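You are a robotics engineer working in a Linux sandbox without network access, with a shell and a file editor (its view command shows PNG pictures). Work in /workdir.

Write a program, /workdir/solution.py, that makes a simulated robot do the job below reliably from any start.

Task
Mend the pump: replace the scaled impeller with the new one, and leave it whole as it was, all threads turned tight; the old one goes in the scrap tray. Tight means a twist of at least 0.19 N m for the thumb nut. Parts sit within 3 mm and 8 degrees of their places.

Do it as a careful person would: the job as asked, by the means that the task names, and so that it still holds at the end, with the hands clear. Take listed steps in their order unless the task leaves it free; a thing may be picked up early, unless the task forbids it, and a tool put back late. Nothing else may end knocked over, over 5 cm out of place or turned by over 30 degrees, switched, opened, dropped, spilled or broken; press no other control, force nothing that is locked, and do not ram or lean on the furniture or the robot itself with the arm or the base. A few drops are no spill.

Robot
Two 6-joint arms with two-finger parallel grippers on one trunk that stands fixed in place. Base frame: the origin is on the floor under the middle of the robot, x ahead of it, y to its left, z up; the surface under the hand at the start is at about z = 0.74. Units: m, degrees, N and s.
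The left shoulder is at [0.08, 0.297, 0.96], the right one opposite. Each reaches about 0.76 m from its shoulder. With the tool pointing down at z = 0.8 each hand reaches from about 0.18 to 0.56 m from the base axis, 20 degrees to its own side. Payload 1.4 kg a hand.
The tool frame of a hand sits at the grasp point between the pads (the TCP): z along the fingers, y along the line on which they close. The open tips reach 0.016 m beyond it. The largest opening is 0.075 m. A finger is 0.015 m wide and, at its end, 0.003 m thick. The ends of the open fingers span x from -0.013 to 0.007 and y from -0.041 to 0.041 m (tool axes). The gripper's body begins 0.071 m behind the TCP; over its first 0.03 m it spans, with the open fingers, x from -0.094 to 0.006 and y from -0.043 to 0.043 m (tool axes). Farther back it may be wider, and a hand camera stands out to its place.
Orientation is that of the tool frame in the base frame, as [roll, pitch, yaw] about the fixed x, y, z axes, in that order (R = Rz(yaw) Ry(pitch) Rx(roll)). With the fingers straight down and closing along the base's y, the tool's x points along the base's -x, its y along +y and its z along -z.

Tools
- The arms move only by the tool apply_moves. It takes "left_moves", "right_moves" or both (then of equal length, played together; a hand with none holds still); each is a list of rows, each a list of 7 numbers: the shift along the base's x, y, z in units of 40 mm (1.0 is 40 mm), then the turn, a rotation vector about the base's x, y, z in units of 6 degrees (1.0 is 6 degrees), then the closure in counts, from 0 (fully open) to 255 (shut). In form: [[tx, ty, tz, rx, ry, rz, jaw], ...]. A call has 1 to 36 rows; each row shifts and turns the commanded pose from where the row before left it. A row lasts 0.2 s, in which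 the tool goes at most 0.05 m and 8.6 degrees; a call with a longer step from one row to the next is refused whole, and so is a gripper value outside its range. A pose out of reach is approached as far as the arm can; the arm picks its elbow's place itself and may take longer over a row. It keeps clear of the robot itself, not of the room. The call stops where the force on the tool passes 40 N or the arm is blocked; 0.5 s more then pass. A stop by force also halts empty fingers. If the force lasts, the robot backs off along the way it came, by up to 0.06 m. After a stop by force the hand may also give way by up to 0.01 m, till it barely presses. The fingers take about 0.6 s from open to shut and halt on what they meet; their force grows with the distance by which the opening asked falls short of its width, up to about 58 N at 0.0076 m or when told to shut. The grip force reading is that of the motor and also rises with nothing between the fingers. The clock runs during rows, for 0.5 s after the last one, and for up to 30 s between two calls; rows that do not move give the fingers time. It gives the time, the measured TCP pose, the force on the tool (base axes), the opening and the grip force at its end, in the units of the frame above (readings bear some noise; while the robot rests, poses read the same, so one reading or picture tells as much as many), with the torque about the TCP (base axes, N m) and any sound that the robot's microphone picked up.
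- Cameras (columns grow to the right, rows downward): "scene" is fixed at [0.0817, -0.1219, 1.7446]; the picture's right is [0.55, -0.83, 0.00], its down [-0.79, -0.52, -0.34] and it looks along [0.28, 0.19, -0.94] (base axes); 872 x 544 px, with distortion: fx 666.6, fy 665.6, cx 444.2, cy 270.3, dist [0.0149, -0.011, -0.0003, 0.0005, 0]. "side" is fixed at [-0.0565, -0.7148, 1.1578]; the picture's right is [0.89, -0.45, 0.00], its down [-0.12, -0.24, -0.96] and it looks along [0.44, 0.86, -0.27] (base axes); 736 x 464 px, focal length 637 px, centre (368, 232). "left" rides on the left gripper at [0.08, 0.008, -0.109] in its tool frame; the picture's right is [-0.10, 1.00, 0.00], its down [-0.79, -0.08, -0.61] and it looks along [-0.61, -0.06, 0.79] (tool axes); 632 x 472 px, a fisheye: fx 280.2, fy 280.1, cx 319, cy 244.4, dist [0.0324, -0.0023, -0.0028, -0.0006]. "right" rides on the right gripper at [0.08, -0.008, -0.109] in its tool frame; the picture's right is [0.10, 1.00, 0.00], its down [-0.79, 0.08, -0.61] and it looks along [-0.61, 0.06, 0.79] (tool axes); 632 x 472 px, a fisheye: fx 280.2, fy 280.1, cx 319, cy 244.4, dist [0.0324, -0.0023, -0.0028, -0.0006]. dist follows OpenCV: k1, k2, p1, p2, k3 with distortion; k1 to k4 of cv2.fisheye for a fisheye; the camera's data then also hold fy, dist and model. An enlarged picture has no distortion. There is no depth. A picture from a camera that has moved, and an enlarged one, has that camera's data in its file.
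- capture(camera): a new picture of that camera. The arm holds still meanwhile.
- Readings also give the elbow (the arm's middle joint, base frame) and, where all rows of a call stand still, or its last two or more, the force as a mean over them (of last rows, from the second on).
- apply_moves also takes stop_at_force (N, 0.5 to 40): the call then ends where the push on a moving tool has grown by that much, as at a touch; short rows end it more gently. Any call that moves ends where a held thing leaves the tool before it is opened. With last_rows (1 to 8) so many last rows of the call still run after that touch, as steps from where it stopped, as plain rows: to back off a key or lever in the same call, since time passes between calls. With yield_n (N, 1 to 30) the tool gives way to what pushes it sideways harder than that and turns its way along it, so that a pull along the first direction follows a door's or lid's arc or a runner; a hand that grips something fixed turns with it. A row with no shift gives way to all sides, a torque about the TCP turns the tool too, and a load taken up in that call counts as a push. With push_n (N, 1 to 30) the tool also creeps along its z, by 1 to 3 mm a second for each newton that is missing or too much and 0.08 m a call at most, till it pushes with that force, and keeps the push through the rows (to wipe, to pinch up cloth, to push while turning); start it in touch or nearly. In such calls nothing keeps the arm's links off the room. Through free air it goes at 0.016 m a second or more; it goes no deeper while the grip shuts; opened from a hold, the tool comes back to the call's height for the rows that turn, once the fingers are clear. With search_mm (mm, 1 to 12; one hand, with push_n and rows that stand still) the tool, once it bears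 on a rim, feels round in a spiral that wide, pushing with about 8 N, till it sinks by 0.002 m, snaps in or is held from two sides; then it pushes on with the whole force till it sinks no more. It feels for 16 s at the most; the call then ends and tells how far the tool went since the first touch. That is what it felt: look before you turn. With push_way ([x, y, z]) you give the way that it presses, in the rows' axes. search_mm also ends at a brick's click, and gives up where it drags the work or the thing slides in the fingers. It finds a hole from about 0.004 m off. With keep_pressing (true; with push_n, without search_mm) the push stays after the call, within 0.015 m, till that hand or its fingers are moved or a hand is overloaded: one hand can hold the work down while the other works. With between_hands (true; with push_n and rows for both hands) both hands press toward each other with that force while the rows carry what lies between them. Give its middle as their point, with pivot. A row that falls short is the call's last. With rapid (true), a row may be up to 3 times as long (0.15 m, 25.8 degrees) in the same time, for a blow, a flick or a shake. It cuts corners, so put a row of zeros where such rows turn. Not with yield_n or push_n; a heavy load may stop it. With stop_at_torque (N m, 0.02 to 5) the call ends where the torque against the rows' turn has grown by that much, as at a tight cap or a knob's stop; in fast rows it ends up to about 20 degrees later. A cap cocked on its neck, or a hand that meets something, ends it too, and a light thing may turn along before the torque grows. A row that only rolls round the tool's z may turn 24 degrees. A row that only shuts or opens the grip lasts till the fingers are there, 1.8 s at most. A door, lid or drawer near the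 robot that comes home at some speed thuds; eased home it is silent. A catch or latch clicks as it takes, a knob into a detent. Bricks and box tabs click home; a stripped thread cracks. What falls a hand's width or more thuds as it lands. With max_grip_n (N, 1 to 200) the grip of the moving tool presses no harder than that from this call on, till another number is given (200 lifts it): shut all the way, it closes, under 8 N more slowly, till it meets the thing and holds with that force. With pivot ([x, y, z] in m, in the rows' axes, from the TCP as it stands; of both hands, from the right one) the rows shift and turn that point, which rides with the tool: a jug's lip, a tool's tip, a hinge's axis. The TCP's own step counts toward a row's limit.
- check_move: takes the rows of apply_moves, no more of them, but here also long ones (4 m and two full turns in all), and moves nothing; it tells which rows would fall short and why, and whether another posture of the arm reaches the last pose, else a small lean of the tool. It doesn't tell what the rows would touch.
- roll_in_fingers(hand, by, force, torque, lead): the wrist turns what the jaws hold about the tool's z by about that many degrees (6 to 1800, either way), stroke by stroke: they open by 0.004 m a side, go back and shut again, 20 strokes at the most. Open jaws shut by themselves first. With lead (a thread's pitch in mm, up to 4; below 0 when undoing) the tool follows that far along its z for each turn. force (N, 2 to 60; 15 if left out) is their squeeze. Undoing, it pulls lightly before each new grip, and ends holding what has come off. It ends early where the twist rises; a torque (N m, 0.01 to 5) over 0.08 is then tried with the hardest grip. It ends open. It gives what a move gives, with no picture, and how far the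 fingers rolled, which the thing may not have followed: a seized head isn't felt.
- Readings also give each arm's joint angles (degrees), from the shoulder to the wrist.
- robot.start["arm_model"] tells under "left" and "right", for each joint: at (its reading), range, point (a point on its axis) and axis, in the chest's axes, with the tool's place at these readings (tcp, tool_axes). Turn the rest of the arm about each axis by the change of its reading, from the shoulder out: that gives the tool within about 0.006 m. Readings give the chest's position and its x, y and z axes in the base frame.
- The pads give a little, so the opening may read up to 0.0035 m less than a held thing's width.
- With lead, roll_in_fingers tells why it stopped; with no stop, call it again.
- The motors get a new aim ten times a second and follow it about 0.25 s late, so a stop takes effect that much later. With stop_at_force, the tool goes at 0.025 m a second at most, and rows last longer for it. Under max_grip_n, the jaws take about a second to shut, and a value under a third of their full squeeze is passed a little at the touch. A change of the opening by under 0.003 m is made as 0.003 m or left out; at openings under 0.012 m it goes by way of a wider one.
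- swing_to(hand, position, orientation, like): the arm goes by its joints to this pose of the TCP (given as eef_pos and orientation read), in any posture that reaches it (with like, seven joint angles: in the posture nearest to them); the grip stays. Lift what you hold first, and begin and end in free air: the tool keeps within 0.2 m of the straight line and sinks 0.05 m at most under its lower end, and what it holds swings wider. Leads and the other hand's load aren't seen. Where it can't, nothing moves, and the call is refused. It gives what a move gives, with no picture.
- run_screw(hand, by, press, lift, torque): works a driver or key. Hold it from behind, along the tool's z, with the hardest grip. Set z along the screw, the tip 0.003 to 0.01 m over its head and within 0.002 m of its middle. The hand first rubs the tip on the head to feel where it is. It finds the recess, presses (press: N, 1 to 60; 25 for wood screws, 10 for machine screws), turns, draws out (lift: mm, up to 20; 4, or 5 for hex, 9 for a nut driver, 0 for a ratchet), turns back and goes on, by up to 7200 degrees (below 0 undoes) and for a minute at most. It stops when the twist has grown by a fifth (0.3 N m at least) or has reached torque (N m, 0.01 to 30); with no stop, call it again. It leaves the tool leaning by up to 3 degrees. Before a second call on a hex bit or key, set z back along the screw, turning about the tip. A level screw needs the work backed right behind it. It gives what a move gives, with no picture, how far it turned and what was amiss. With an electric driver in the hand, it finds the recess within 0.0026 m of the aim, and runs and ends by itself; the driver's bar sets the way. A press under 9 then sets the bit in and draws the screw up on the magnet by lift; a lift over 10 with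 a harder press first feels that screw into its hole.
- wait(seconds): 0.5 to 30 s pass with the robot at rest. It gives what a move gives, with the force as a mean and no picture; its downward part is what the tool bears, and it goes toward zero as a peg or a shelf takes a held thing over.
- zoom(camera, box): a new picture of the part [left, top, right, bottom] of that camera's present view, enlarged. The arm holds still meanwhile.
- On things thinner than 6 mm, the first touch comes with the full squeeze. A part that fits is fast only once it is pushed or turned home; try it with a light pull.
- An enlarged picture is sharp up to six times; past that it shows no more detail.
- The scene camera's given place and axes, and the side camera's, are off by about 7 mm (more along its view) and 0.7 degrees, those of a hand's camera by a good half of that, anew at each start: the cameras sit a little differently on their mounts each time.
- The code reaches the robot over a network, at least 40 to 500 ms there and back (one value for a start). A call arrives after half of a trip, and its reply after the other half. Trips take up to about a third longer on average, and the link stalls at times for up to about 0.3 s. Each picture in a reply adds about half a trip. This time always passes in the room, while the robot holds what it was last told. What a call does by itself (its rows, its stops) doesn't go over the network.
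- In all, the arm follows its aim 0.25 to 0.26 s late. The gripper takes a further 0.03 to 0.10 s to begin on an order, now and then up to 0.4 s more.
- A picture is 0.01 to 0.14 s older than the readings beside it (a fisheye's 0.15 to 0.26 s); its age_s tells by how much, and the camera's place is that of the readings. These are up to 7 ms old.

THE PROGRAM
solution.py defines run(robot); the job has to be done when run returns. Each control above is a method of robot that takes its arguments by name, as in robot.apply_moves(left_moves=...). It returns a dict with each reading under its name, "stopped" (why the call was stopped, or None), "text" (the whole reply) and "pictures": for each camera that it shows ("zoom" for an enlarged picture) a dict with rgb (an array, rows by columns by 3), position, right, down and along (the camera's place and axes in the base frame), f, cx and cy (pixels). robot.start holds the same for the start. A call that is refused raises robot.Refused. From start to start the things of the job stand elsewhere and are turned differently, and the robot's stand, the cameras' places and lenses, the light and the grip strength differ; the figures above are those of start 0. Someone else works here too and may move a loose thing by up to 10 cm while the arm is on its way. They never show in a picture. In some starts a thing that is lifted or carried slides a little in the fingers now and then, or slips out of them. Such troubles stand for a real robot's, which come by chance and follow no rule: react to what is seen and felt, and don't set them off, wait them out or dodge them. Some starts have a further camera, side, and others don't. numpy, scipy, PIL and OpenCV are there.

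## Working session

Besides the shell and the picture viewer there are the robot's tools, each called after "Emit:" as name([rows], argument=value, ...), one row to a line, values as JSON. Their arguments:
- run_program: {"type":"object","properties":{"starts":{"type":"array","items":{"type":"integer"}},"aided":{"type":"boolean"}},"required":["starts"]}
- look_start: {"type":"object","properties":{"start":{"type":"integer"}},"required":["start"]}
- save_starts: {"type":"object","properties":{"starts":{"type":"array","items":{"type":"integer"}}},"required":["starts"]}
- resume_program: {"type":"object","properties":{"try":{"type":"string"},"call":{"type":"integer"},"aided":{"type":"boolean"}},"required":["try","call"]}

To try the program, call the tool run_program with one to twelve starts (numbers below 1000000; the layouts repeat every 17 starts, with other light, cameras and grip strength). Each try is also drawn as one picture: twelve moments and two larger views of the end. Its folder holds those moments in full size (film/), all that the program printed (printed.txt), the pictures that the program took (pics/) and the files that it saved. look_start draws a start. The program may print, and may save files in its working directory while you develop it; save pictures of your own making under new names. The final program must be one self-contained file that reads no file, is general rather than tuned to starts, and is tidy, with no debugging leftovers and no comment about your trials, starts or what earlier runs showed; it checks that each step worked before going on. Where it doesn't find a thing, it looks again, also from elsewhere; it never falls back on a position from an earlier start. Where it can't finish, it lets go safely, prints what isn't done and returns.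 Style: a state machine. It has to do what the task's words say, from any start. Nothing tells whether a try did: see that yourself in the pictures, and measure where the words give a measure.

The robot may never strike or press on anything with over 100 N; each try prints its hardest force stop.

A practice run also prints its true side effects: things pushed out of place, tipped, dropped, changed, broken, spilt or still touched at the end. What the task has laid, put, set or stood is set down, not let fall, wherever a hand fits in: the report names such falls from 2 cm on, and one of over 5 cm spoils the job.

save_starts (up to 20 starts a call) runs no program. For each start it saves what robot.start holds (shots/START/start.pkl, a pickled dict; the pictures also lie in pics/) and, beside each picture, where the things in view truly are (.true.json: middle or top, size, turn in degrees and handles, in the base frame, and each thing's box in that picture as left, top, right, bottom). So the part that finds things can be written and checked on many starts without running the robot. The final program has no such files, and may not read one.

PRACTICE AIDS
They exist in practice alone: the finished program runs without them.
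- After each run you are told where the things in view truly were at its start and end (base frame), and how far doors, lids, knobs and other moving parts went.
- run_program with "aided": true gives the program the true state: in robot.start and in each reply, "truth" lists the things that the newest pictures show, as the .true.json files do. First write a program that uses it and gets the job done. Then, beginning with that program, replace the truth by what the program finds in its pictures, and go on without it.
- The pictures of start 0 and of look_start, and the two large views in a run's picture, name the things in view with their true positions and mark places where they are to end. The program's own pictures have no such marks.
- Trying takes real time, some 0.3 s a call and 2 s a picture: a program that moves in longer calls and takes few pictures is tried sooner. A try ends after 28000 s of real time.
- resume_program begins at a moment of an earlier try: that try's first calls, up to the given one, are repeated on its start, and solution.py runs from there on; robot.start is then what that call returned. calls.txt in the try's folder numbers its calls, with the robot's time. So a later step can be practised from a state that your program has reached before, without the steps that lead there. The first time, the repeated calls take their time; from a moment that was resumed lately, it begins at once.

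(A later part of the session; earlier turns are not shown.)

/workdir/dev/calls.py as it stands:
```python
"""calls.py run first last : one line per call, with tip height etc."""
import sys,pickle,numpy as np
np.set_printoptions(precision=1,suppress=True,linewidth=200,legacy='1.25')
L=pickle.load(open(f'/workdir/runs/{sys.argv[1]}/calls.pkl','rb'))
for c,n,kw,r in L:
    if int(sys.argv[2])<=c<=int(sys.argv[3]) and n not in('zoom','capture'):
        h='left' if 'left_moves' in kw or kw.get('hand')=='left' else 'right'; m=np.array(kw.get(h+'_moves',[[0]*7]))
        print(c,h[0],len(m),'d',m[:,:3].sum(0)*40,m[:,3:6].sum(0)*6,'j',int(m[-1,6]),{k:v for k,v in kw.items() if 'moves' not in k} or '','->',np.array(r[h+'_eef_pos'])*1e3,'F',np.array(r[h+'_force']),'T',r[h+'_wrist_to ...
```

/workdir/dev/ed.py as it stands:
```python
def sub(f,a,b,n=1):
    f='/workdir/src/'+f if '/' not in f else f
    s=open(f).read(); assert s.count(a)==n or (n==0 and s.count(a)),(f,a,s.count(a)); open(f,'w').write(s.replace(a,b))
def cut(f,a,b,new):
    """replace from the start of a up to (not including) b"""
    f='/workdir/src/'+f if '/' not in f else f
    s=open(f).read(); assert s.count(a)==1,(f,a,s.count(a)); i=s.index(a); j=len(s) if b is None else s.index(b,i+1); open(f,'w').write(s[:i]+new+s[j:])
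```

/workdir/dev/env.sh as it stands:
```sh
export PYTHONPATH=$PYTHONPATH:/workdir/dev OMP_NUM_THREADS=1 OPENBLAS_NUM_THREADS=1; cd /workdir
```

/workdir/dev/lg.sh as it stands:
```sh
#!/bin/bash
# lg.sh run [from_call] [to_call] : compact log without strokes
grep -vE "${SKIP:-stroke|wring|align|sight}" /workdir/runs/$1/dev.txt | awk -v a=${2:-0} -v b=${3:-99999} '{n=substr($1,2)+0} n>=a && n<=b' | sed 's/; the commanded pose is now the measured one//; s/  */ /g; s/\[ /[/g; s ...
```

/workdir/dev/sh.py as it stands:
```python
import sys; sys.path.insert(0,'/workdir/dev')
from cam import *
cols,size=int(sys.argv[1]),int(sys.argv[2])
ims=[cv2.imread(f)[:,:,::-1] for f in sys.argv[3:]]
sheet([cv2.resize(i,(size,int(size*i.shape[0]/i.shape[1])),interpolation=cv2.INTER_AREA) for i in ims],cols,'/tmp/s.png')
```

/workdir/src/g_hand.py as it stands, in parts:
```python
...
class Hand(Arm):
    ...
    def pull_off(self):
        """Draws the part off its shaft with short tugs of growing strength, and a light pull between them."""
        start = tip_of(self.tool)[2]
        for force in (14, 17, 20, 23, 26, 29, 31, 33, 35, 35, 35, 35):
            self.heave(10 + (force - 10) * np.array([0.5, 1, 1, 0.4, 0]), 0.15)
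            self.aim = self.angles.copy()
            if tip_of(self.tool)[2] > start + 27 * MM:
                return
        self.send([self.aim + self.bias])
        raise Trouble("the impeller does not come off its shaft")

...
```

Emit:
resume_program(try="030_start12", call=144, aided=true)

```text
start 12: the program ran to its end; ended at 426 s after 99 calls; force stops 0; side effects: none; picture: runs/035_start12/film.png
truly, at the start (base frame, m): new impeller middle [0.316, -0.183, 0.752], turned -125.0 degrees; pump housing middle [0.446, -0.055, 0.851], turned -90.0 degrees; thumb nut middle [0.46, -0.001, 0.864], turned -90.0 degrees; thumb nut middle [0.46, -0.109, 0.864], turned -90.0 degrees; scaled impeller middle [0.46, -0.055, 0.839], turned -90.0 degrees; pump scrap top [0.484, 0.091, 0.744], turned 101.0 degrees; red plug middle [0.239, -0.374, 0.748], turned 0.0 degrees; blue plug middle [0.327, -0.384, 0.748], turned 0.0 degrees; scrap tray middle [0.484, 0.091, 0.752], turned 101.0 degrees; yellow plug middle [0.195, -0.404, 0.748], turned 0.0 degrees; white plug middle [0.283, -0.419, 0.748], turned 0.0 degrees; green plug middle [0.371, -0.399, 0.748], turned 0.0 degrees; bearing ring middle [0.495, 0.25, 0.746], turned 90.0 degrees; strainer basket middle [0.575, 0.242, 0.767], turned -65.0 degrees
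truly, at the end (base frame, m): new impeller middle [0.46, -0.055, 0.839], turned -90.0 degrees; pump housing middle [0.447, -0.055, 0.851], turned -90.0 degrees; thumb nut middle [0.339, 0.057, 0.748], turned -64.0 degrees; thumb nut middle [0.4, -0.216, 0.748], turned -138.0 degrees; scaled impeller middle [0.486, 0.089, 0.756], turned -77.0 degrees; pump scrap top [0.484, 0.091, 0.744], turned 101.0 degrees; scrap tray middle [0.484, 0.091, 0.752], turned 101.0 degrees; leaflet middle [0.698, -0.02, 0.873], turned -89.0 degrees; bearing ring middle [0.495, 0.25, 0.746], turned 90.0 degrees; strainer basket middle [0.575, 0.242, 0.767], turned -65.0 degrees; filter cylinder middle [0.665, 0.245, 0.774], turned -90.0 degrees; blue plug middle [0.327, -0.384, 0.748], turned 0.0 degrees; green plug middle [0.371, -0.399, 0.748], turned 0.0 degrees; red plug middle [0.239, -0.374, 0.748], turned 0.0 degrees; short spray arm middle [0.56, 0.327, 0.753], turned -1.0 degrees; white plug middle [0.283, -0.419, 0.748], turned 0.0 degrees
```

```bash
cd /workdir; . dev/env.sh; SKIP=zzz dev/lg.sh 035_start12 144 325 | cut -c1-150; python dev/calls.py 035_start12 151 170 | cut -c1-150
```

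```text
c144 STEP 6 SCRAP_OLD cpu 0
c144 plan l grip 0 yaw -45.0 p 25.0 cpu 0.3
c148 sight l True 0.85 n 404 [0.1 1.3 -0.8 0.3 -0. 0.1]
c149 spot scaled impeller 0.89 n 201 [-0. -0. 87.1] lean 0.1 yaw 0.0 TRUE [0. 0. 87.] tilt 0 yaw 0.0
c152 pick l scaled impeller True tip [0.9 -0.8 102.3] yaw -45.7 p 24.8 w 15.8 F [1. -1. 2.] plan [1. -1. 103.8]
c160 !! stopped in row 4 (left hand): the arm was blocked None
c161 !! stopped in row 4 (left hand): the arm was blocked None
c162 pulled [24.9 -23. 147.8] lean 10.0 yaw -0.1 tip [23.8 -22.1 162.9] yaw -46.1 p 34.7 w 15.8 F [-6. 6. -2.]
c165 hold 0.88 n 159 [27.3 147.9 49.3] lean 0.2 yaw 11.3 rel [0.1 -0.1 11.7] TRUE [25. 148. 48.] tilt 0 yaw 12.0
c165 goal [25.5 147.5 0.1] lean 0.3 yaw 11.9 yaw -33.9 p 25.8
c166 spot scrap tray 0.84 n 92 [26.9 145.5 -1.9] lean 0.9 yaw 11.0 TRUE [24. 146. 0.] tilt 0 yaw 191.0
c169 let_go [28.6 144.6 4.1] lean 0.9 yaw 11.9 tip [30.9 143.4 20.6] yaw -33.3 p 26.8 w 29.7 F [-1. 2. 4.]
c172 spot scaled impeller 0.92 n 197 [29.8 144.8 6.3] lean 0.6 yaw 12.2 TRUE [26. 144. 4.] tilt 0 yaw 13.0
c172 STEP 7 FIT_NEW cpu 5
c172 plan r grip 0 yaw 10.5 p 15.0 cpu 0.4
c176 spot new impeller 0.93 n 205 [-146.5 -130.5 0.4] lean 0.6 yaw 55.5 TRUE [-144. -128. 0.] tilt 0 yaw -35.0
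c179 pick r new impeller True tip [-147.1 -130. 16.8] yaw 10.6 p 14.9 w 15.8 F [-1. 0. 3.] plan [-142.8 -128.4 15.6]
c182 hold 0.94 n 155 [-5.8 1.5 123.] lean 1.1 yaw 91.2 rel [-1.3 -0. 11.6] TRUE [-5. 2. 122.] tilt 1 yaw 1.0
c182 goal [0. 0. 87.] lean 0.0 yaw 90.0 yaw 45.7 p 15.1
c183 sight r True 0.72 n 381 [0.3 -0.4 -0.3 0. -0. -0.]
c187 sight r True 0.75 n 372 [-0.8 -0.7 -2.7 -0. 0.4 0.]
c188 hold 0.93 n 155 [-0.5 -0.3 110.] lean 0.3 yaw 90.3 rel [-1.3 -0. 11.7] TRUE [-1. 0. 110.] tilt 0 yaw 0.0
c194 align [0.4 -0.2 105.8] lean 0.2 yaw 90.1 TRUE [1. 0. 105.] tilt 0 yaw 0.0
c197 sight r True 0.73 n 356 [0.5 0. 0.3 0. -0. 0.]
c197 steered True [-0.1 -0.7 102.] lean 0.6 yaw 90.1 TRUE [0. 0. 101.] tilt 1 yaw 0.0
c197 insert [-0.1 -0.7 102.] lean 0.6 yaw 90.1 tip [-0.4 -0.9 117.4] yaw 44.7 p 14.6 w 15.8 F [-5. -3. 0.]
c199 press [0.1 0.4 87.2] lean 0.3 yaw 90.4 tip [-0.3 0.1 102.6] yaw 45.0 p 15.4 w 15.8 F [-8. -4. -1.]
c200 let_go [0.1 0.4 87.2] lean 0.3 yaw 90.4 tip [-0.2 0.1 102.7] yaw 45.0 p 15.5 w 29.7 F [-5. -3. -1.]
c203 sight r True 0.75 n 394 [0.5 -0.8 -1. -0.1 0. -0.]
c204 spot new impeller 0.95 n 204 [0.2 -0. 87.4] lean 0.1 yaw 90.0 TRUE [0. 0. 87.] tilt 0 yaw 0.0
c204 STEP 8 FIT_HOUSING cpu 11
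c204 plan r grip 0 yaw 44.9 p 15.0 cpu 2.9
c207 spot housing 0.95 n 407 [-178.6 17.2 0.3] lean 0.3 yaw 15.1 TRUE [-189. 12. 0.] tilt 0 yaw 15.0
c210 pick r housing True tip [-177.6 18.4 41.1] yaw 44.9 p 14.9 w 29.0 F [2. 2. 2.] plan [-175.4 16.8 43.8]
c213 hold 0.95 n 361 [4.4 -3.2 151.3] lean 1.0 yaw -0.5 rel [-1.1 0. 6.3] TRUE [-10. -2. 150.] tilt 1 yaw 0.0
c213 goal [0. 0. 80.] lean 0.0 yaw 0.0 yaw 29.5 p 16.0
c214 sight r True 0.75 n 346 [-0.4 0.4 -0.5 0.1 0. 0.1]
c218 sight r True 0.86 n 264 [-0.3 0.5 0. -0. 0. 0.1]
c219 hold 0.96 n 361 [1. -5.1 133.7] lean 0.4 yaw 0.1 rel [-1.1 0. 6.3] TRUE [-13. -5. 133.] tilt 1 yaw 0.0
c225 align [0.9 0.9 135.6] lean 1.2 yaw -0.4 TRUE [-12. 1. 134.] tilt 1 yaw 0.0
c228 sight r True 0.78 n 292 [0.7 0.1 0.1 0. -0. 0.]
c230 align [0.5 0.3 132.5] lean 1.0 yaw 0.3 TRUE [-13. 0. 131.] tilt 1 yaw 0.0
c233 sight r True 0.84 n 266 [0.2 0. -0.4 -0.1 -0.1 0.]
c233 align [-0.3 -0.5 126.9] lean 1.0 yaw 0.3 TRUE [-13. 0. 126.] tilt 1 yaw 0.0
c236 sight r True 0.85 n 250 [-0.2 0.5 -0. 0.1 0. 0.1]
c236 steered True [-0.9 -0. 123.] lean 1.3 yaw 0.5 TRUE [-14. 0. 122.] tilt 1 yaw 0.0
c236 insert [-0.9 -0. 123.] lean 1.3 yaw 0.5 tip [1. 0.2 163.3] yaw 30.5 p 14.2 w 29.0 F [-3. -2. 0.]
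c238 press [-0.1 0.7 80.8] lean 0.2 yaw 0.3 tip [1. 1.1 121.1] yaw 30.3 p 15.0 w 28.8 F [3. 1. 2.]
c239 let_go [-0.1 0.7 80.8] lean 0.2 yaw 0.3 tip [1.3 1.3 120.9] yaw 30.3 p 15.1 w 44.0 F [4. 1. 1.]
c242 sight r True 0.85 n 608 [0.1 -0.2 -0.6 0.1 -0.1 -0.2]
c243 spot housing 0.94 n 367 [0.1 0.1 80.1] lean 0.2 yaw 0.0 TRUE [-13. 0. 80.] tilt 0 yaw 0.0
151 l 1 d [ -0.1   0.1 -12.1] [-0. -0.  0.] j 153  -> [453.7 -63.8 864.9] F [ 2.3 -2.1  1.6] T 0.07 w 0.0304  
152 l 1 d [0. 0. 0.] [ 0.  0. -0.] j 255 {'max_grip_n': 200} -> [454.1 -63.9 863.9] F [ 0.9 -0.8  2. ] T 0.04 w 0.0158  
153 l 5 d [ 24.1 -14.8  58. ] [-6.3 -7.   1.1] j 255 {'rapid': True} -> [456.9 -62.3 867.1] F [ 0.  -0.2 -6.2] T -0.06 w 0.0158  
154 l 5 d [ 1.1 -0.   1.7] [ 0.3 -0.5 -0.5] j 255 {'rapid': True} -> [456.6 -62.7 867.6] F [ 9.1 -7.4 -6. ] T -0.01 w 0.0158  
155 l 5 d [0.1 0.1 0.6] [ 0.  -0.1 -0.1] j 255 {'rapid': True} -> [457.  -62.5 867.7] F [ 11.3 -11.1  -4. ] T 0.05 w 0.0158  
156 l 5 d [ 0.  -0.3  0.2] [-0.1 -0.  -0.1] j 255 {'rapid': True} -> [457.  -62.3 867.2] F [ 7.2 -5.4 -5.3] T -0.08 w 0.0158  
157 l 5 d [ 0.1  0.3 -0.5] [ 0.1 -0.   0.1] j 255 {'rapid': True} -> [456.1 -62.9 867.8] F [  5.5  -4.8 -11.7] T -0.01 w 0.0158  
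158 l 5 d [-0.2  0.2  0.6] [ 0.  -0.  -0.1] j 255 {'rapid': True} -> [455.7 -63.6 869.1] F [-12.2  11.7 -11.8] T -0.04 w 0.0158  
159 l 5 d [0.2 0.1 1.2] [0.1 0.  0. ] j 255 {'rapid': True} -> [457.8 -62.3 871.8] F [ 10.1 -10.2  -2.7] T 0.02 w 0.0158  
160 l 5 d [ 0.3 -0.5  2.9] [-0.1 -0.  -0.1] j 255 {'rapid': True} -> [456.7 -61.5 869.8] F [-5.   5.  -5.1] T 0.02 w 0.0158 stopped in row 4 (left han
161 l 5 d [ 17.9 -16.3  45.4] [-5.6 -6.1 -0.4] j 255 {'rapid': True} -> [456.5 -61.6 871.3] F [-6.9  4.7 -5.5] T 0.02 w 0.0158 stopped in row 4 (left 
162 l 5 d [ 17.8 -16.2  45.4] [-5.6 -6.1 -0.4] j 255 {'rapid': True} -> [476.5 -80.8 925.5] F [-6.   5.7 -1.5] T -0.07 w 0.0158  
163 l 11 d [  -0.4  165.9 -108.8] [ 5.7  7.6 12.4] j 255  -> [480.8  87.  824. ] F [ 0.9 -0.1  2.4] T -0.03 w 0.0158  
164 r 1 d [0 0 0] [0 0 0] j 0 {'seconds': 0.5} -> [ 252.2 -500.6  991.8] F [-0.5 -0.4 -0.6] T 0.03 w 0.044  
167 l 2 d [ -0.6  -1.9 -35.9] [-0.4 -0.4  0.5] j 255  -> [480.9  84.3 787.8] F [0.3 1.2 2.7] T -0.06 w 0.0158  
168 l 3 d [ -2.   -2.3 -11.9] [-0.8  0.5 -0.4] j 255  -> [481.1  82.7 779.5] F [-2.7  2.3  5. ] T -0.06 w 0.0158  
169 l 1 d [0. 0. 0.] [-0.  0. -0.] j 153  -> [482.1  82.2 779.9] F [-0.7  1.7  3.7] T 0.02 w 0.0297  
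170 l 2 d [12.9  2.5 63.8] [-0.7 -2.6 -0.1] j 153  -> [485.5  83.7 821. ] F [-2.   0.8 -2.9] T 0.05 w 0.0297  
```

```bash
cd /workdir; . dev/env.sh; python - <<'E'
from ed import *
sub('src/g_hand.py','for force in (14, 17, 20, 23, 26, 29, 31, 33, 35, 35, 35, 35):','for force in (14, 17, 20, 23, 26, 29, 31, 33, 35, 37, 39, 39, 39, 39):')
E
cat runs/030_*/dev.txt | grep " sight " | awk '{print ($5=="True")? $7 : "F"}' | sort | uniq -c | awk '{printf "%s:%s ",$2,$1}'; python dev/sh.py 2 700 runs/035_start12/ov/0187_sight.jpg runs/035_start12/ov/0203_sight.jpg
```

```text
0.69:1 0.71:1 0.73:1 0.74:1 0.75:4 0.76:1 0.77:5 0.78:6 0.79:8 0.80:18 0.81:8 0.82:20 0.83:26 0.84:35 0.85:26 0.86:35 0.87:38 0.88:41 0.89:28 0.90:25 0.91:21 0.92:30 0.93:29 0.94:31 0.95:22 0.96:9 0.97:7 0.98:2 0.99:1 
```

View /tmp/s.png

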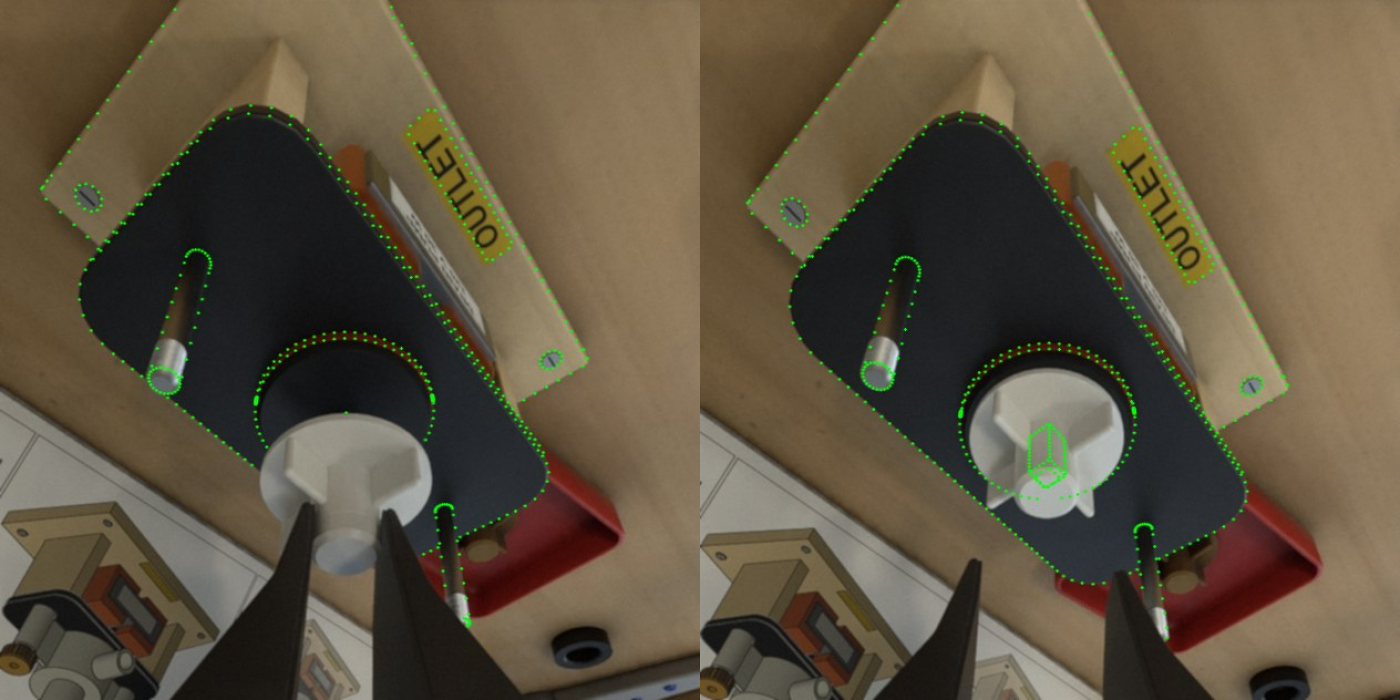

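```bash
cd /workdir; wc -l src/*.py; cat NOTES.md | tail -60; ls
```

```text
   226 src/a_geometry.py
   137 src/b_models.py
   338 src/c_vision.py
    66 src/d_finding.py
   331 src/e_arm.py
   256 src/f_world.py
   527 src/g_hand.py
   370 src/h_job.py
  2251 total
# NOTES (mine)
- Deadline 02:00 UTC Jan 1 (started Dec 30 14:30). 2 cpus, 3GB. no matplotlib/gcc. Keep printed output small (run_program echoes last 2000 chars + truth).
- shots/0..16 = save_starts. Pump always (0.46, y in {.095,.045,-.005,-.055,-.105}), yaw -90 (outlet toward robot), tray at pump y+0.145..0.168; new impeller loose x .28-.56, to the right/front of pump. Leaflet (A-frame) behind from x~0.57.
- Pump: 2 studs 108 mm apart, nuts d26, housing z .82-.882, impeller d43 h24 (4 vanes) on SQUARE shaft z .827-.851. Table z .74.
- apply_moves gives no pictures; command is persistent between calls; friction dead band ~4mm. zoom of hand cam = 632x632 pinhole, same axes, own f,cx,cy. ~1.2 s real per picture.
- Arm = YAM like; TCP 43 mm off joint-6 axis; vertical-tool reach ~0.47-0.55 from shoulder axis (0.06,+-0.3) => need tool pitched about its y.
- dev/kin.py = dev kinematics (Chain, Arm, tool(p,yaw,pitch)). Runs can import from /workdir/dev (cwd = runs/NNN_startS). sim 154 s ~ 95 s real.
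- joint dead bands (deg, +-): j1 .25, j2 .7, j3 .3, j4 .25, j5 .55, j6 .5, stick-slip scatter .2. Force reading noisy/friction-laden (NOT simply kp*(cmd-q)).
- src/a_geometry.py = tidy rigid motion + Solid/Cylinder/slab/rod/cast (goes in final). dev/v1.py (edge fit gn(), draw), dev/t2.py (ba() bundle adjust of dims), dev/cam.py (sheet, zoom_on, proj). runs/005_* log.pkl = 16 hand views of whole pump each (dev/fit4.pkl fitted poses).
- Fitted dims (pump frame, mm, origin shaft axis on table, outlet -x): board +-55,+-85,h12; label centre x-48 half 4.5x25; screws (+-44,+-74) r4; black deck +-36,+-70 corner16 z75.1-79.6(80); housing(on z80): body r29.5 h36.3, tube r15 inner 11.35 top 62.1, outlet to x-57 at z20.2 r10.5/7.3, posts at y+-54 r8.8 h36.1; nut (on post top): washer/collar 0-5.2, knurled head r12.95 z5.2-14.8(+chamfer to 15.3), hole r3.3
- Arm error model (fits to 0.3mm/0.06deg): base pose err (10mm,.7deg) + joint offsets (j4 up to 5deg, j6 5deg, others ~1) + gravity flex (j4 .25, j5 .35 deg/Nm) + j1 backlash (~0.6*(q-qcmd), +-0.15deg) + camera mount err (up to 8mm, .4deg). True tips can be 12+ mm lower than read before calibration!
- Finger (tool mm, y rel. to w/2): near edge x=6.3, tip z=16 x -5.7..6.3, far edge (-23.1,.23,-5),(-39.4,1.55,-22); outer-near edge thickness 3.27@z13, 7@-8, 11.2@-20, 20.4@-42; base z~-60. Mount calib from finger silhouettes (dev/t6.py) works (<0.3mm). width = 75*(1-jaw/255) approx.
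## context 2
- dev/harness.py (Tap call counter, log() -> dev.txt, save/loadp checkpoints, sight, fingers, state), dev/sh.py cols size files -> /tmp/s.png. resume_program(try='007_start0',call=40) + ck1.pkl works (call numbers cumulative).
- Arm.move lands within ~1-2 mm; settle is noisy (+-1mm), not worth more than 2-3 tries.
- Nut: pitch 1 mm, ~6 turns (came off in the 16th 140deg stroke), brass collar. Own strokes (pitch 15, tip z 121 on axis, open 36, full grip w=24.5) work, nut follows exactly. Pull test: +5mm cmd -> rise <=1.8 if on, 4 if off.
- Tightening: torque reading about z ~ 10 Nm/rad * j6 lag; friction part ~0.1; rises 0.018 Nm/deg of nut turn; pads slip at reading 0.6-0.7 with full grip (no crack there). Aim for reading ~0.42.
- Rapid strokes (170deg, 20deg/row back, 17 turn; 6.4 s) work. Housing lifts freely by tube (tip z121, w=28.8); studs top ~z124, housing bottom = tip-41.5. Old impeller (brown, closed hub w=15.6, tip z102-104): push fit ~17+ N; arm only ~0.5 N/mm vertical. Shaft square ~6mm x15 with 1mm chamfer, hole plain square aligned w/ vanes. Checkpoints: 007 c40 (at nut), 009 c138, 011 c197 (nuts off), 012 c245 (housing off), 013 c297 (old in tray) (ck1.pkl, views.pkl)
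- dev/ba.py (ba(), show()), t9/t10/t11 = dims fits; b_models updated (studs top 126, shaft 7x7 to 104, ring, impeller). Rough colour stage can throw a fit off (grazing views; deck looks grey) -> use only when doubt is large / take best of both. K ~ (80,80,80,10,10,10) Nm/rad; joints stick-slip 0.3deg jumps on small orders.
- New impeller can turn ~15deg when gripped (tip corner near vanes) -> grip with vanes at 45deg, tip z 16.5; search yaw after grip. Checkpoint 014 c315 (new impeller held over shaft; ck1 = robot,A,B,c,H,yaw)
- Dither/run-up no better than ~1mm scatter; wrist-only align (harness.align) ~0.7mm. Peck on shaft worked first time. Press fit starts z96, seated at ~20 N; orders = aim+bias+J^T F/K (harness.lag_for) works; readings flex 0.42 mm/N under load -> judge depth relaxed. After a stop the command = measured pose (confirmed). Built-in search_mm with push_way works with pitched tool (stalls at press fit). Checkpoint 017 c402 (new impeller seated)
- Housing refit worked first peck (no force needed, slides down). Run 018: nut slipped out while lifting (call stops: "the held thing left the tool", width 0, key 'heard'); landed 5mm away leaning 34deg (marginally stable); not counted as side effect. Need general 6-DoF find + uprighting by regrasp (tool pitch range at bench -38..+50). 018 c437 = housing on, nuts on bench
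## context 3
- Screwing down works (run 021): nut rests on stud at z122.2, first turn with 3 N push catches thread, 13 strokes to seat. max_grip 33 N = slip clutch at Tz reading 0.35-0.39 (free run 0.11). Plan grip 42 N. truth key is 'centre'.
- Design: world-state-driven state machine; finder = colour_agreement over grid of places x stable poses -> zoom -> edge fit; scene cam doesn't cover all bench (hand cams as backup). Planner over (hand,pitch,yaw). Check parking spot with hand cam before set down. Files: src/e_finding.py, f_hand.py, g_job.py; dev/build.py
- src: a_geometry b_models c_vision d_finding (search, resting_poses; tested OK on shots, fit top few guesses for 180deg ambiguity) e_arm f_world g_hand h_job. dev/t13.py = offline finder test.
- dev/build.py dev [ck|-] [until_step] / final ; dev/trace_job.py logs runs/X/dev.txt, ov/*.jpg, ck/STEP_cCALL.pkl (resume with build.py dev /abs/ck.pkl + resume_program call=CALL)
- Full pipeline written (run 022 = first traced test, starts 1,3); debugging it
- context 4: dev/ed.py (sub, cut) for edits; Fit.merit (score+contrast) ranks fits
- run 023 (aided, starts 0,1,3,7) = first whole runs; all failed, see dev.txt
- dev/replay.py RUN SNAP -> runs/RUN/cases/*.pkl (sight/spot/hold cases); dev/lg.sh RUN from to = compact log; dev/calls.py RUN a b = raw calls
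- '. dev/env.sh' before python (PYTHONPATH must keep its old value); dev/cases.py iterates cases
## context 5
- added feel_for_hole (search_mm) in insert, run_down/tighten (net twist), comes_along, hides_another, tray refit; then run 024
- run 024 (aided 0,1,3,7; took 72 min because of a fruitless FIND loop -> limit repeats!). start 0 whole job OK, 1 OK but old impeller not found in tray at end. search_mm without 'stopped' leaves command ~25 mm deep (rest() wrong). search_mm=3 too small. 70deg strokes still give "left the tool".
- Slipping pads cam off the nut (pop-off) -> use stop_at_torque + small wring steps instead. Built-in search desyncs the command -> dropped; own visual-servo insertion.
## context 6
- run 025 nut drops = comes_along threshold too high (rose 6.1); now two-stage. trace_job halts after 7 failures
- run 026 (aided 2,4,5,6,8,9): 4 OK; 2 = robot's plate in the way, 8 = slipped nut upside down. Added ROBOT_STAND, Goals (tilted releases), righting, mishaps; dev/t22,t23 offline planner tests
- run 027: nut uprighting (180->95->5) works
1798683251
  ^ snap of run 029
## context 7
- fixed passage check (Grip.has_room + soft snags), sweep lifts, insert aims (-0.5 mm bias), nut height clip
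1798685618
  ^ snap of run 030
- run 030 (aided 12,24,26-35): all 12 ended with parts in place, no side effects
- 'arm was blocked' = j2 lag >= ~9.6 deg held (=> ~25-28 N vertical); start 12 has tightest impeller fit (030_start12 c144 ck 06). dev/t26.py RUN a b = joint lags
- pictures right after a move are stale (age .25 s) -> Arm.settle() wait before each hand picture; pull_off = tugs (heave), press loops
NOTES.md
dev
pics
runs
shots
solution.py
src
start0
```

```bash
cd /workdir; cat src/a_geometry.py src/b_models.py
```

```text
from collections import Counter
from contextlib import suppress
from enum import Enum, auto
from operator import attrgetter

import cv2
import numpy as np
from scipy.spatial import ConvexHull, cKDTree
from scipy.spatial.transform import Rotation

MM = 0.001
DEG = np.pi / 180
X, Y, Z = np.eye(3)


# ---------------------------------------------------------------- rigid motions

def turn(vector):
    return cv2.Rodrigues(np.asarray(vector, float))[0]


def turn_vector(matrix):
    return Rotation.from_matrix(matrix).as_rotvec()


def pose(position=(0, 0, 0), axes=None):
    result = np.eye(4)
    result[:3, 3] = position
    if axes is not None:
        result[:3, :3] = axes
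    return result


def upright(position, yaw=0.0):
    return pose(position, turn(Z * yaw))


def inverse(frame):
    return pose(-frame[:3, :3].T @ frame[:3, 3], frame[:3, :3].T)


def apply(frame, points):
    return np.asarray(points) @ frame[:3, :3].T + frame[:3, 3]


def nudged(frame, step):
    """The frame shifted by step[:3] and turned about its own origin by step[3:]."""
    return pose(frame[:3, 3] + step[:3], turn(step[3:]) @ frame[:3, :3])


def shifted(frame, shift):
    return pose(frame[:3, 3] + shift, frame[:3, :3])


def difference(frame, other):
    """The step that nudges other into frame."""
    return np.r_[frame[:3, 3] - other[:3, 3], turn_vector(frame[:3, :3] @ other[:3, :3].T)]


def heading(frame):
    return np.arctan2(frame[1, 0], frame[0, 0])


def lean(frame):
    return np.arccos(np.clip(frame[2, 2], -1, 1))


def wrap(angle, period=2 * np.pi):
    return (angle + period / 2) % period - period / 2


def norm(vectors):
    return np.linalg.norm(vectors, axis=-1)


def unit(vectors):
    return vectors / np.maximum(norm(vectors), 1e-12)[..., None]


def grid(centre, half, step):
    """Points on a level square grid, as rows of x, y and z."""
    x, y = (np.arange(-(h // step), h // step + 0.5) * step for h in np.broadcast_to(half, 2))
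    return np.add(centre, np.stack(np.meshgrid(x, y, [0.0], indexing="ij"), -1).reshape(-1, 3))


def around(count):
    angles = (np.arange(count) + 0.5) * 2 * np.pi / count
    return np.c_[np.cos(angles), np.sin(angles)]


# ---------------------------------------------------------------- solids

class Solid:
    """A convex body of one colour. trust weighs its outline in a fit."""

    def __init__(self, corners, colour, trust=1.0, edges=()):
        self.colour, self.trust = colour, trust
        self.corners = np.asarray(corners, float)
        self.planes = np.unique(ConvexHull(self.corners).equations.round(7), axis=0)
        self.edges = edges

    def hit(self, eye, rays):
        """How far along each ray the body is met; infinite where it is missed."""
        slope = rays @ self.planes[:, :3].T
        reach = -(self.planes[:, :3] @ eye + self.planes[:, 3]) / np.where(slope == 0, 1e-12, slope)
        enter = np.where(slope < 0, reach, -np.inf).max(axis=1)
        leave = np.where(slope >= 0, reach, np.inf).min(axis=1)
        return np.where((enter < leave) & (enter > 0), enter, np.inf)

    def gap(self, points):
        """About how far each point lies outside the body."""
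        return (points @ self.planes[:, :3].T + self.planes[:, 3]).max(axis=-1)

    def outline(self, eye):
        """Points on the edges, and the edges' directions there."""
        points, directions = [np.empty((0, 3))], [np.empty((0, 3))]
        for first, second, count in self.edges:
            start, end = self.corners[first], self.corners[second]
            points.append(start + np.outer((np.arange(count) + 0.5) / count, end - start))
            directions.append(np.tile(unit(end - start), (count, 1)))
        return np.vstack(points), np.vstack(directions)


class Rim(Solid):
    """An outline that hides nothing."""

    def hit(self, eye, rays):
        return np.full(len(rays), np.inf)

    def gap(self, points):
        return np.full(len(points), np.inf)


class Cylinder:
    """A round body that begins at foot and runs along one of the part's axes.

    A chamfered end has an edge only where it is seen from behind.
    """

    def __init__(self, foot, length, radius, colour, trust=1.0, axis=2, count=40, chamfered=False):
        self.colour, self.trust, self.chamfered = colour, trust, chamfered
        self.foot, self.length, self.radius = np.asarray(foot, float), length, radius
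        self.axis, self.across = np.eye(3)[axis], np.delete(np.eye(3), axis, axis=0)
        self.count = count
        rim = self.foot + radius * around(12) @ self.across
        self.corners = np.vstack([rim, rim + length * self.axis])

    def hit(self, eye, rays):
        centre, flat = self.across @ (eye - self.foot), rays @ self.across.T
        square, half = np.maximum((flat ** 2).sum(axis=1), 1e-12), flat @ centre
        gap = half ** 2 - square * (centre @ centre - self.radius ** 2)
        root = np.sqrt(np.maximum(gap, 0))
        slope, level = rays @ self.axis + 1e-12, self.axis @ (eye - self.foot)
        ends = np.array([-level / slope, (self.length - level) / slope])
        enter = np.maximum((-half - root) / square, ends.min(axis=0))
        leave = np.minimum((-half + root) / square, ends.max(axis=0))
        return np.where((gap > 0) & (enter < leave) & (enter > 0), enter, np.inf)

    def gap(self, points):
        level = (points - self.foot) @ self.axis
        return np.maximum(norm((points - self.foot) @ self.across.T) - self.radius,
                          np.maximum(-level, level - self.length))

    def outline(self, eye):
        spokes = around(self.count) @ self.across
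        rim, tangents = self.foot + self.radius * spokes, np.cross(self.axis, spokes)
        if self.length < MM:
            return rim + self.length * self.axis, tangents
        points = [rim, rim + self.length * self.axis]
        if self.chamfered and self.axis @ (eye - self.foot) > self.length:
            points.pop()
        directions = [tangents] * len(points)
        toward = self.across.T @ self.across @ (eye - self.foot)
        cosine = min(self.radius / max(norm(toward), 1e-9), 1.0)
        count = self.count // 3
        heights = np.outer((np.arange(count) + 0.5) / count * self.length, self.axis)
        for sine in np.array([-1, 1]) * np.sqrt(1 - cosine ** 2):
            spoke = cosine * unit(toward) + sine * np.cross(self.axis, unit(toward))
            points.append(self.foot + self.radius * spoke + heights)
            directions.append(np.tile(self.axis, (count, 1)))
        return np.vstack(points), np.vstack(directions)


def slab(centre, half, heights, colour, trust=1.0, corner=0.0, spacing=3.0, kind=Solid):
    """A plate with square or rounded corners, given in millimetres."""
    steps = np.linspace(0, np.pi / 2, 7) if corner else np.zeros(1)
    ring = np.array([
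        np.add(centre, np.multiply(signs, np.subtract(half, corner)))
        + corner * np.array([np.cos(angle + k * np.pi / 2), np.sin(angle + k * np.pi / 2)])
        for k, signs in enumerate([(1, 1), (-1, 1), (-1, -1), (1, -1)]) for angle in steps])
    size = len(ring)
    corners = np.vstack([np.c_[ring, np.full(size, height)] for height in heights])
    pairs = [(size + k, size + (k + 1) % size) for k in range(size)]
    if heights[1] - heights[0] > 1:
        pairs += [(k, (k + 1) % size) for k in range(size)]
        pairs += [] if corner else [(k, size + k) for k in range(size)]
    edges = [(a, b, max(1, round(norm(corners[a] - corners[b]) / spacing))) for a, b in pairs]
    return kind(corners * MM, colour, trust, edges)


def rod(foot, length, radius, colour, trust=1.0, **options):
    """A cylinder given in millimetres."""
    return Cylinder(np.multiply(foot, MM), length * MM, radius * MM, colour, trust, **options)


def cast(bodies, eye, rays):
    """Distance and colour of what each ray meets first. bodies holds (solids, pose) pairs."""
    depth, colour = np.full(len(rays), np.inf), np.full(len(rays), "", "U8")
    for solids, frame in bodies:
        local_eye, local_rays = apply(inverse(frame), eye), rays @ frame[:3, :3]
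        for solid in solids:
            reach = solid.hit(local_eye, local_rays)
            nearer = reach < depth
            depth[nearer], colour[nearer] = reach[nearer], solid.colour
    return depth, colour


def gaps(bodies, points):
    """How far each point lies from the nearest of the bodies."""
    nearest = np.full(len(points), np.inf)
    for solids, frame in bodies:
        local = apply(inverse(frame), points)
        for solid in solids:
            nearest = np.minimum(nearest, solid.gap(local))
    return nearest


# ---------------------------------------------------------------- the pump and its parts
# All places are in the pump's frame: its origin is on the bench under the shaft, z is up,
# the outlet points along -x. A part's origin is the middle of its underside.

STUD_Y = 54.0
STUD_TOP = 126.0
DECK = 80.0
POST = 36.1
SEAT = 87.0
SHAFT_TOP = 104.0
TRAY_FLOOR = 4.0

STAND = [
    slab((0, 0), (54.8, 84.8), (0, 11.9), "wood", 0.3, spacing=5),
    slab((-47.9, 0), (4.5, 24.9), (11.9, 12.1), "brass"),
    slab((0, 0), (35.9, 70.0), (74.8, 79.7), "black", corner=16),
    slab((0, 0), (30, 66), (12, 75), "", 0),
    slab((0, 0), (37, 33), (20, 66), "", 0),
    *[rod((43.9 * a, 73.9 * b, 11.9), 0.3, 4, "white", count=12) for a in (-1, 1) for b in (-1, 1)],
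    *[rod((0, STUD_Y * side, DECK), 45.3, 2.87, "steel", count=24) for side in (-1, 1)],
    rod((0, 0, 81.4), 2.8, 24.9, "red", count=60),
    rod((0, 0, DECK), 7, 22.5, "black", 0),
    slab((0, 0), (3.5, 3.5), (SEAT, 102.5), "steel", spacing=1.5),
    slab((0, 0), (2.5, 2.5), (103.9, SHAFT_TOP), "steel", spacing=1.5),
]
TRAY = [
    slab((0, 0), (48.4, 48.4), (0.7, TRAY_FLOOR), "red", 0, corner=9.5),
    slab((0, 0), (48.8, 48.8), (0.9, 1.0), "red", corner=9.5, spacing=4, kind=Rim),
    slab((0, 0), (50, 50), (25.1, 25.2), "red", corner=9.5, spacing=4, kind=Rim),
    *[slab((48 * side, 0), (0.6, 41), (0.9, 24.6), "red", 0) for side in (-1, 1)],
    *[slab((0, 48 * side), (41, 0.6), (0.9, 24.6), "red", 0) for side in (-1, 1)],
]


def housing(z=0.0):
    return [
        rod((0, 0, z), 36.0, 29.55, "white", count=60),
        rod((0, 0, z + 36.0), 26.0, 15.0, "white"),
        rod((0, 0, z + 62.0), 0.1, 11.35, ""),
        rod((-57, 0, z + 20.0), 37, 10.55, "white", axis=0),
        rod((-57.1, 0, z + 20.0), 0.1, 7.3, "", axis=0, count=20),
        slab((0, 0), (1.9, 50), (z, z + 33.5), "white", 0.3),
        *[rod((0, STUD_Y * side, z), POST, 9.0, "white") for side in (-1, 1)],
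        *[rod((0, STUD_Y * side, z + POST), 0.1, 3.42, "", 2.0, count=16) for side in (-1, 1)],
    ]


def nut(y=0.0, z=0.0):
    return [
        rod((0, y, z - 0.1), 0.1, 3.38, "", 1.5, count=20),
        rod((0, y, z), 4.4, 6.9, "brass", 0.7),
        rod((0, y, z + 5.0), 9.4, 12.95, "brass", 0.6, count=48, chamfered=True),
        rod((0, y, z + 14.4), 0.9, 12.15, "brass", count=60),
        rod((0, y, z + 15.3), 0.1, 3.38, "", 1.5, count=20),
    ]


def impeller(colour):
    return [
        slab((0, 0), (3.6, 3.6), (-0.2, -0.1), "", spacing=1.5),
        rod((0, 0, 0), 1.9, 21.55, colour, count=60),
        rod((0, 0, 1.9), 20.8, 8.53, colour),
        rod((0, 0, 24.1), 0.1, 7.1, colour, 0.5),
        slab((0, 0), (21.2, 1.1), (1.9, 13.2), colour, spacing=1.5),
        slab((0, 0), (1.1, 21.2), (1.9, 13.2), colour, spacing=1.5),
    ]


COVERED_STAND = STAND + housing(DECK)
WHOLE_PUMP = COVERED_STAND + nut(STUD_Y, DECK + POST) + nut(-STUD_Y, DECK + POST)


# ---------------------------------------------------------------- the robot
# Its stand is given in the base frame, its gripper in tool axes.

ROBOT_STAND = [slab((10, 0), (160, 430), (700, 852), "black", 0),
               *[rod((60, 300 * side, 852), 150, 50, "black", 0) for side in (-1, 1)]]

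TIP = np.array([0.3, 0, 16]) * MM
WIDEST = 75 * MM
FINGER_SECTIONS = [
    # z, far x, inner y, outer y at the near edge
    (15.6, -5.9, 0.0, 2.8), (-5, -23.1, 0.25, 6.5), (-22, -39.4, 1.55, 12.0), (-58, -85.0, 2.5, 24.0)]
FINGER_EDGES = [
    # the two ends, the number of points, and whether the edge shows from inside or outside
    ((-5.67, 0, 16), (-23.11, 0.23, -5), 14, "inner"),
    ((-23.11, 0.23, -5), (-39.43, 1.55, -22), 10, "inner"),
    ((-4.17, 0, 16), (4.5, 0, 16), 6, "inner"),
    ((6.3, 3.27, 13), (6.3, 6.99, -8), 16, "outer"),
    ((6.3, 11.19, -20), (6.3, 20.4, -42), 14, "outer"),
    ((6.3, 0.2, 15.21), (6.3, 1.2, 15.21), 5, "end"),
]
GRIPPER_BODY = [slab((-44, 0), (50, 52), (-101, -60), "black", 0)]
BODY_POINTS = np.vstack([
    grid((-44, 0, -71), (50, 50), 12.5), grid((-44, 0, -120), (50, 50), 25), grid((-44, 0, -190), (50, 50), 25),
    grid((82, 0, -104), (16, 24), 8), grid((90, 0, -130), (16, 24), 8)]) * MM
BODY_CORNERS = BODY_POINTS[ConvexHull(BODY_POINTS).vertices]


def finger_solids(side):
    rings = [[(x, side * y, z) for x in (6.3, far) for y in (inner, outer)]
             for z, far, inner, outer in FINGER_SECTIONS]
    return [Solid(np.array(a + b) * MM, "finger", 0) for a, b in zip(rings, rings[1:])]


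FINGERS = {side: finger_solids(side) for side in (-1, 1)}


def gripper(tool, width):
    """The gripper as (solids, pose) pairs."""
    return [(GRIPPER_BODY, tool)] + [
        (FINGERS[side], tool @ pose(Y * side * width / 2)) for side in (-1, 1)]


def finger_points(width):
    """Points all over the ends of both fingers."""
    sections, heights = np.array(FINGER_SECTIONS[::-1]), np.arange(16.0, -59, -4)
    far, inner, outer = (np.interp(heights, sections[:, 0], sections[:, k]) for k in (1, 2, 3))
    finger = np.vstack([np.c_[6.3 + share * (far - 6.3), y, heights]
                        for share in np.linspace(0, 1, 4) for y in (inner, outer)]) * MM + Y * width / 2
    return np.vstack([finger, finger * (1, -1, 1)])


def finger_outline(width, eye):
    """Points and directions of the finger edges that stand out against the background."""
    points, directions = [], []
    for side in (-1, 1):
        aside = width / 2 - side * eye[1]
        for start, end, count, kind in FINGER_EDGES:
            if (kind == "inner" and aside < 8 * MM) or (kind == "outer" and aside > 40 * MM):
                continue
            line = np.linspace(start, end, 2 * count + 1)[1::2] * MM + Y * width / 2
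            points.append(line * (1, side, 1))
            directions.append(np.tile(unit(np.subtract(end, start) * (1, side, 1)), (count, 1)))
    return np.vstack(points), np.vstack(directions)
```

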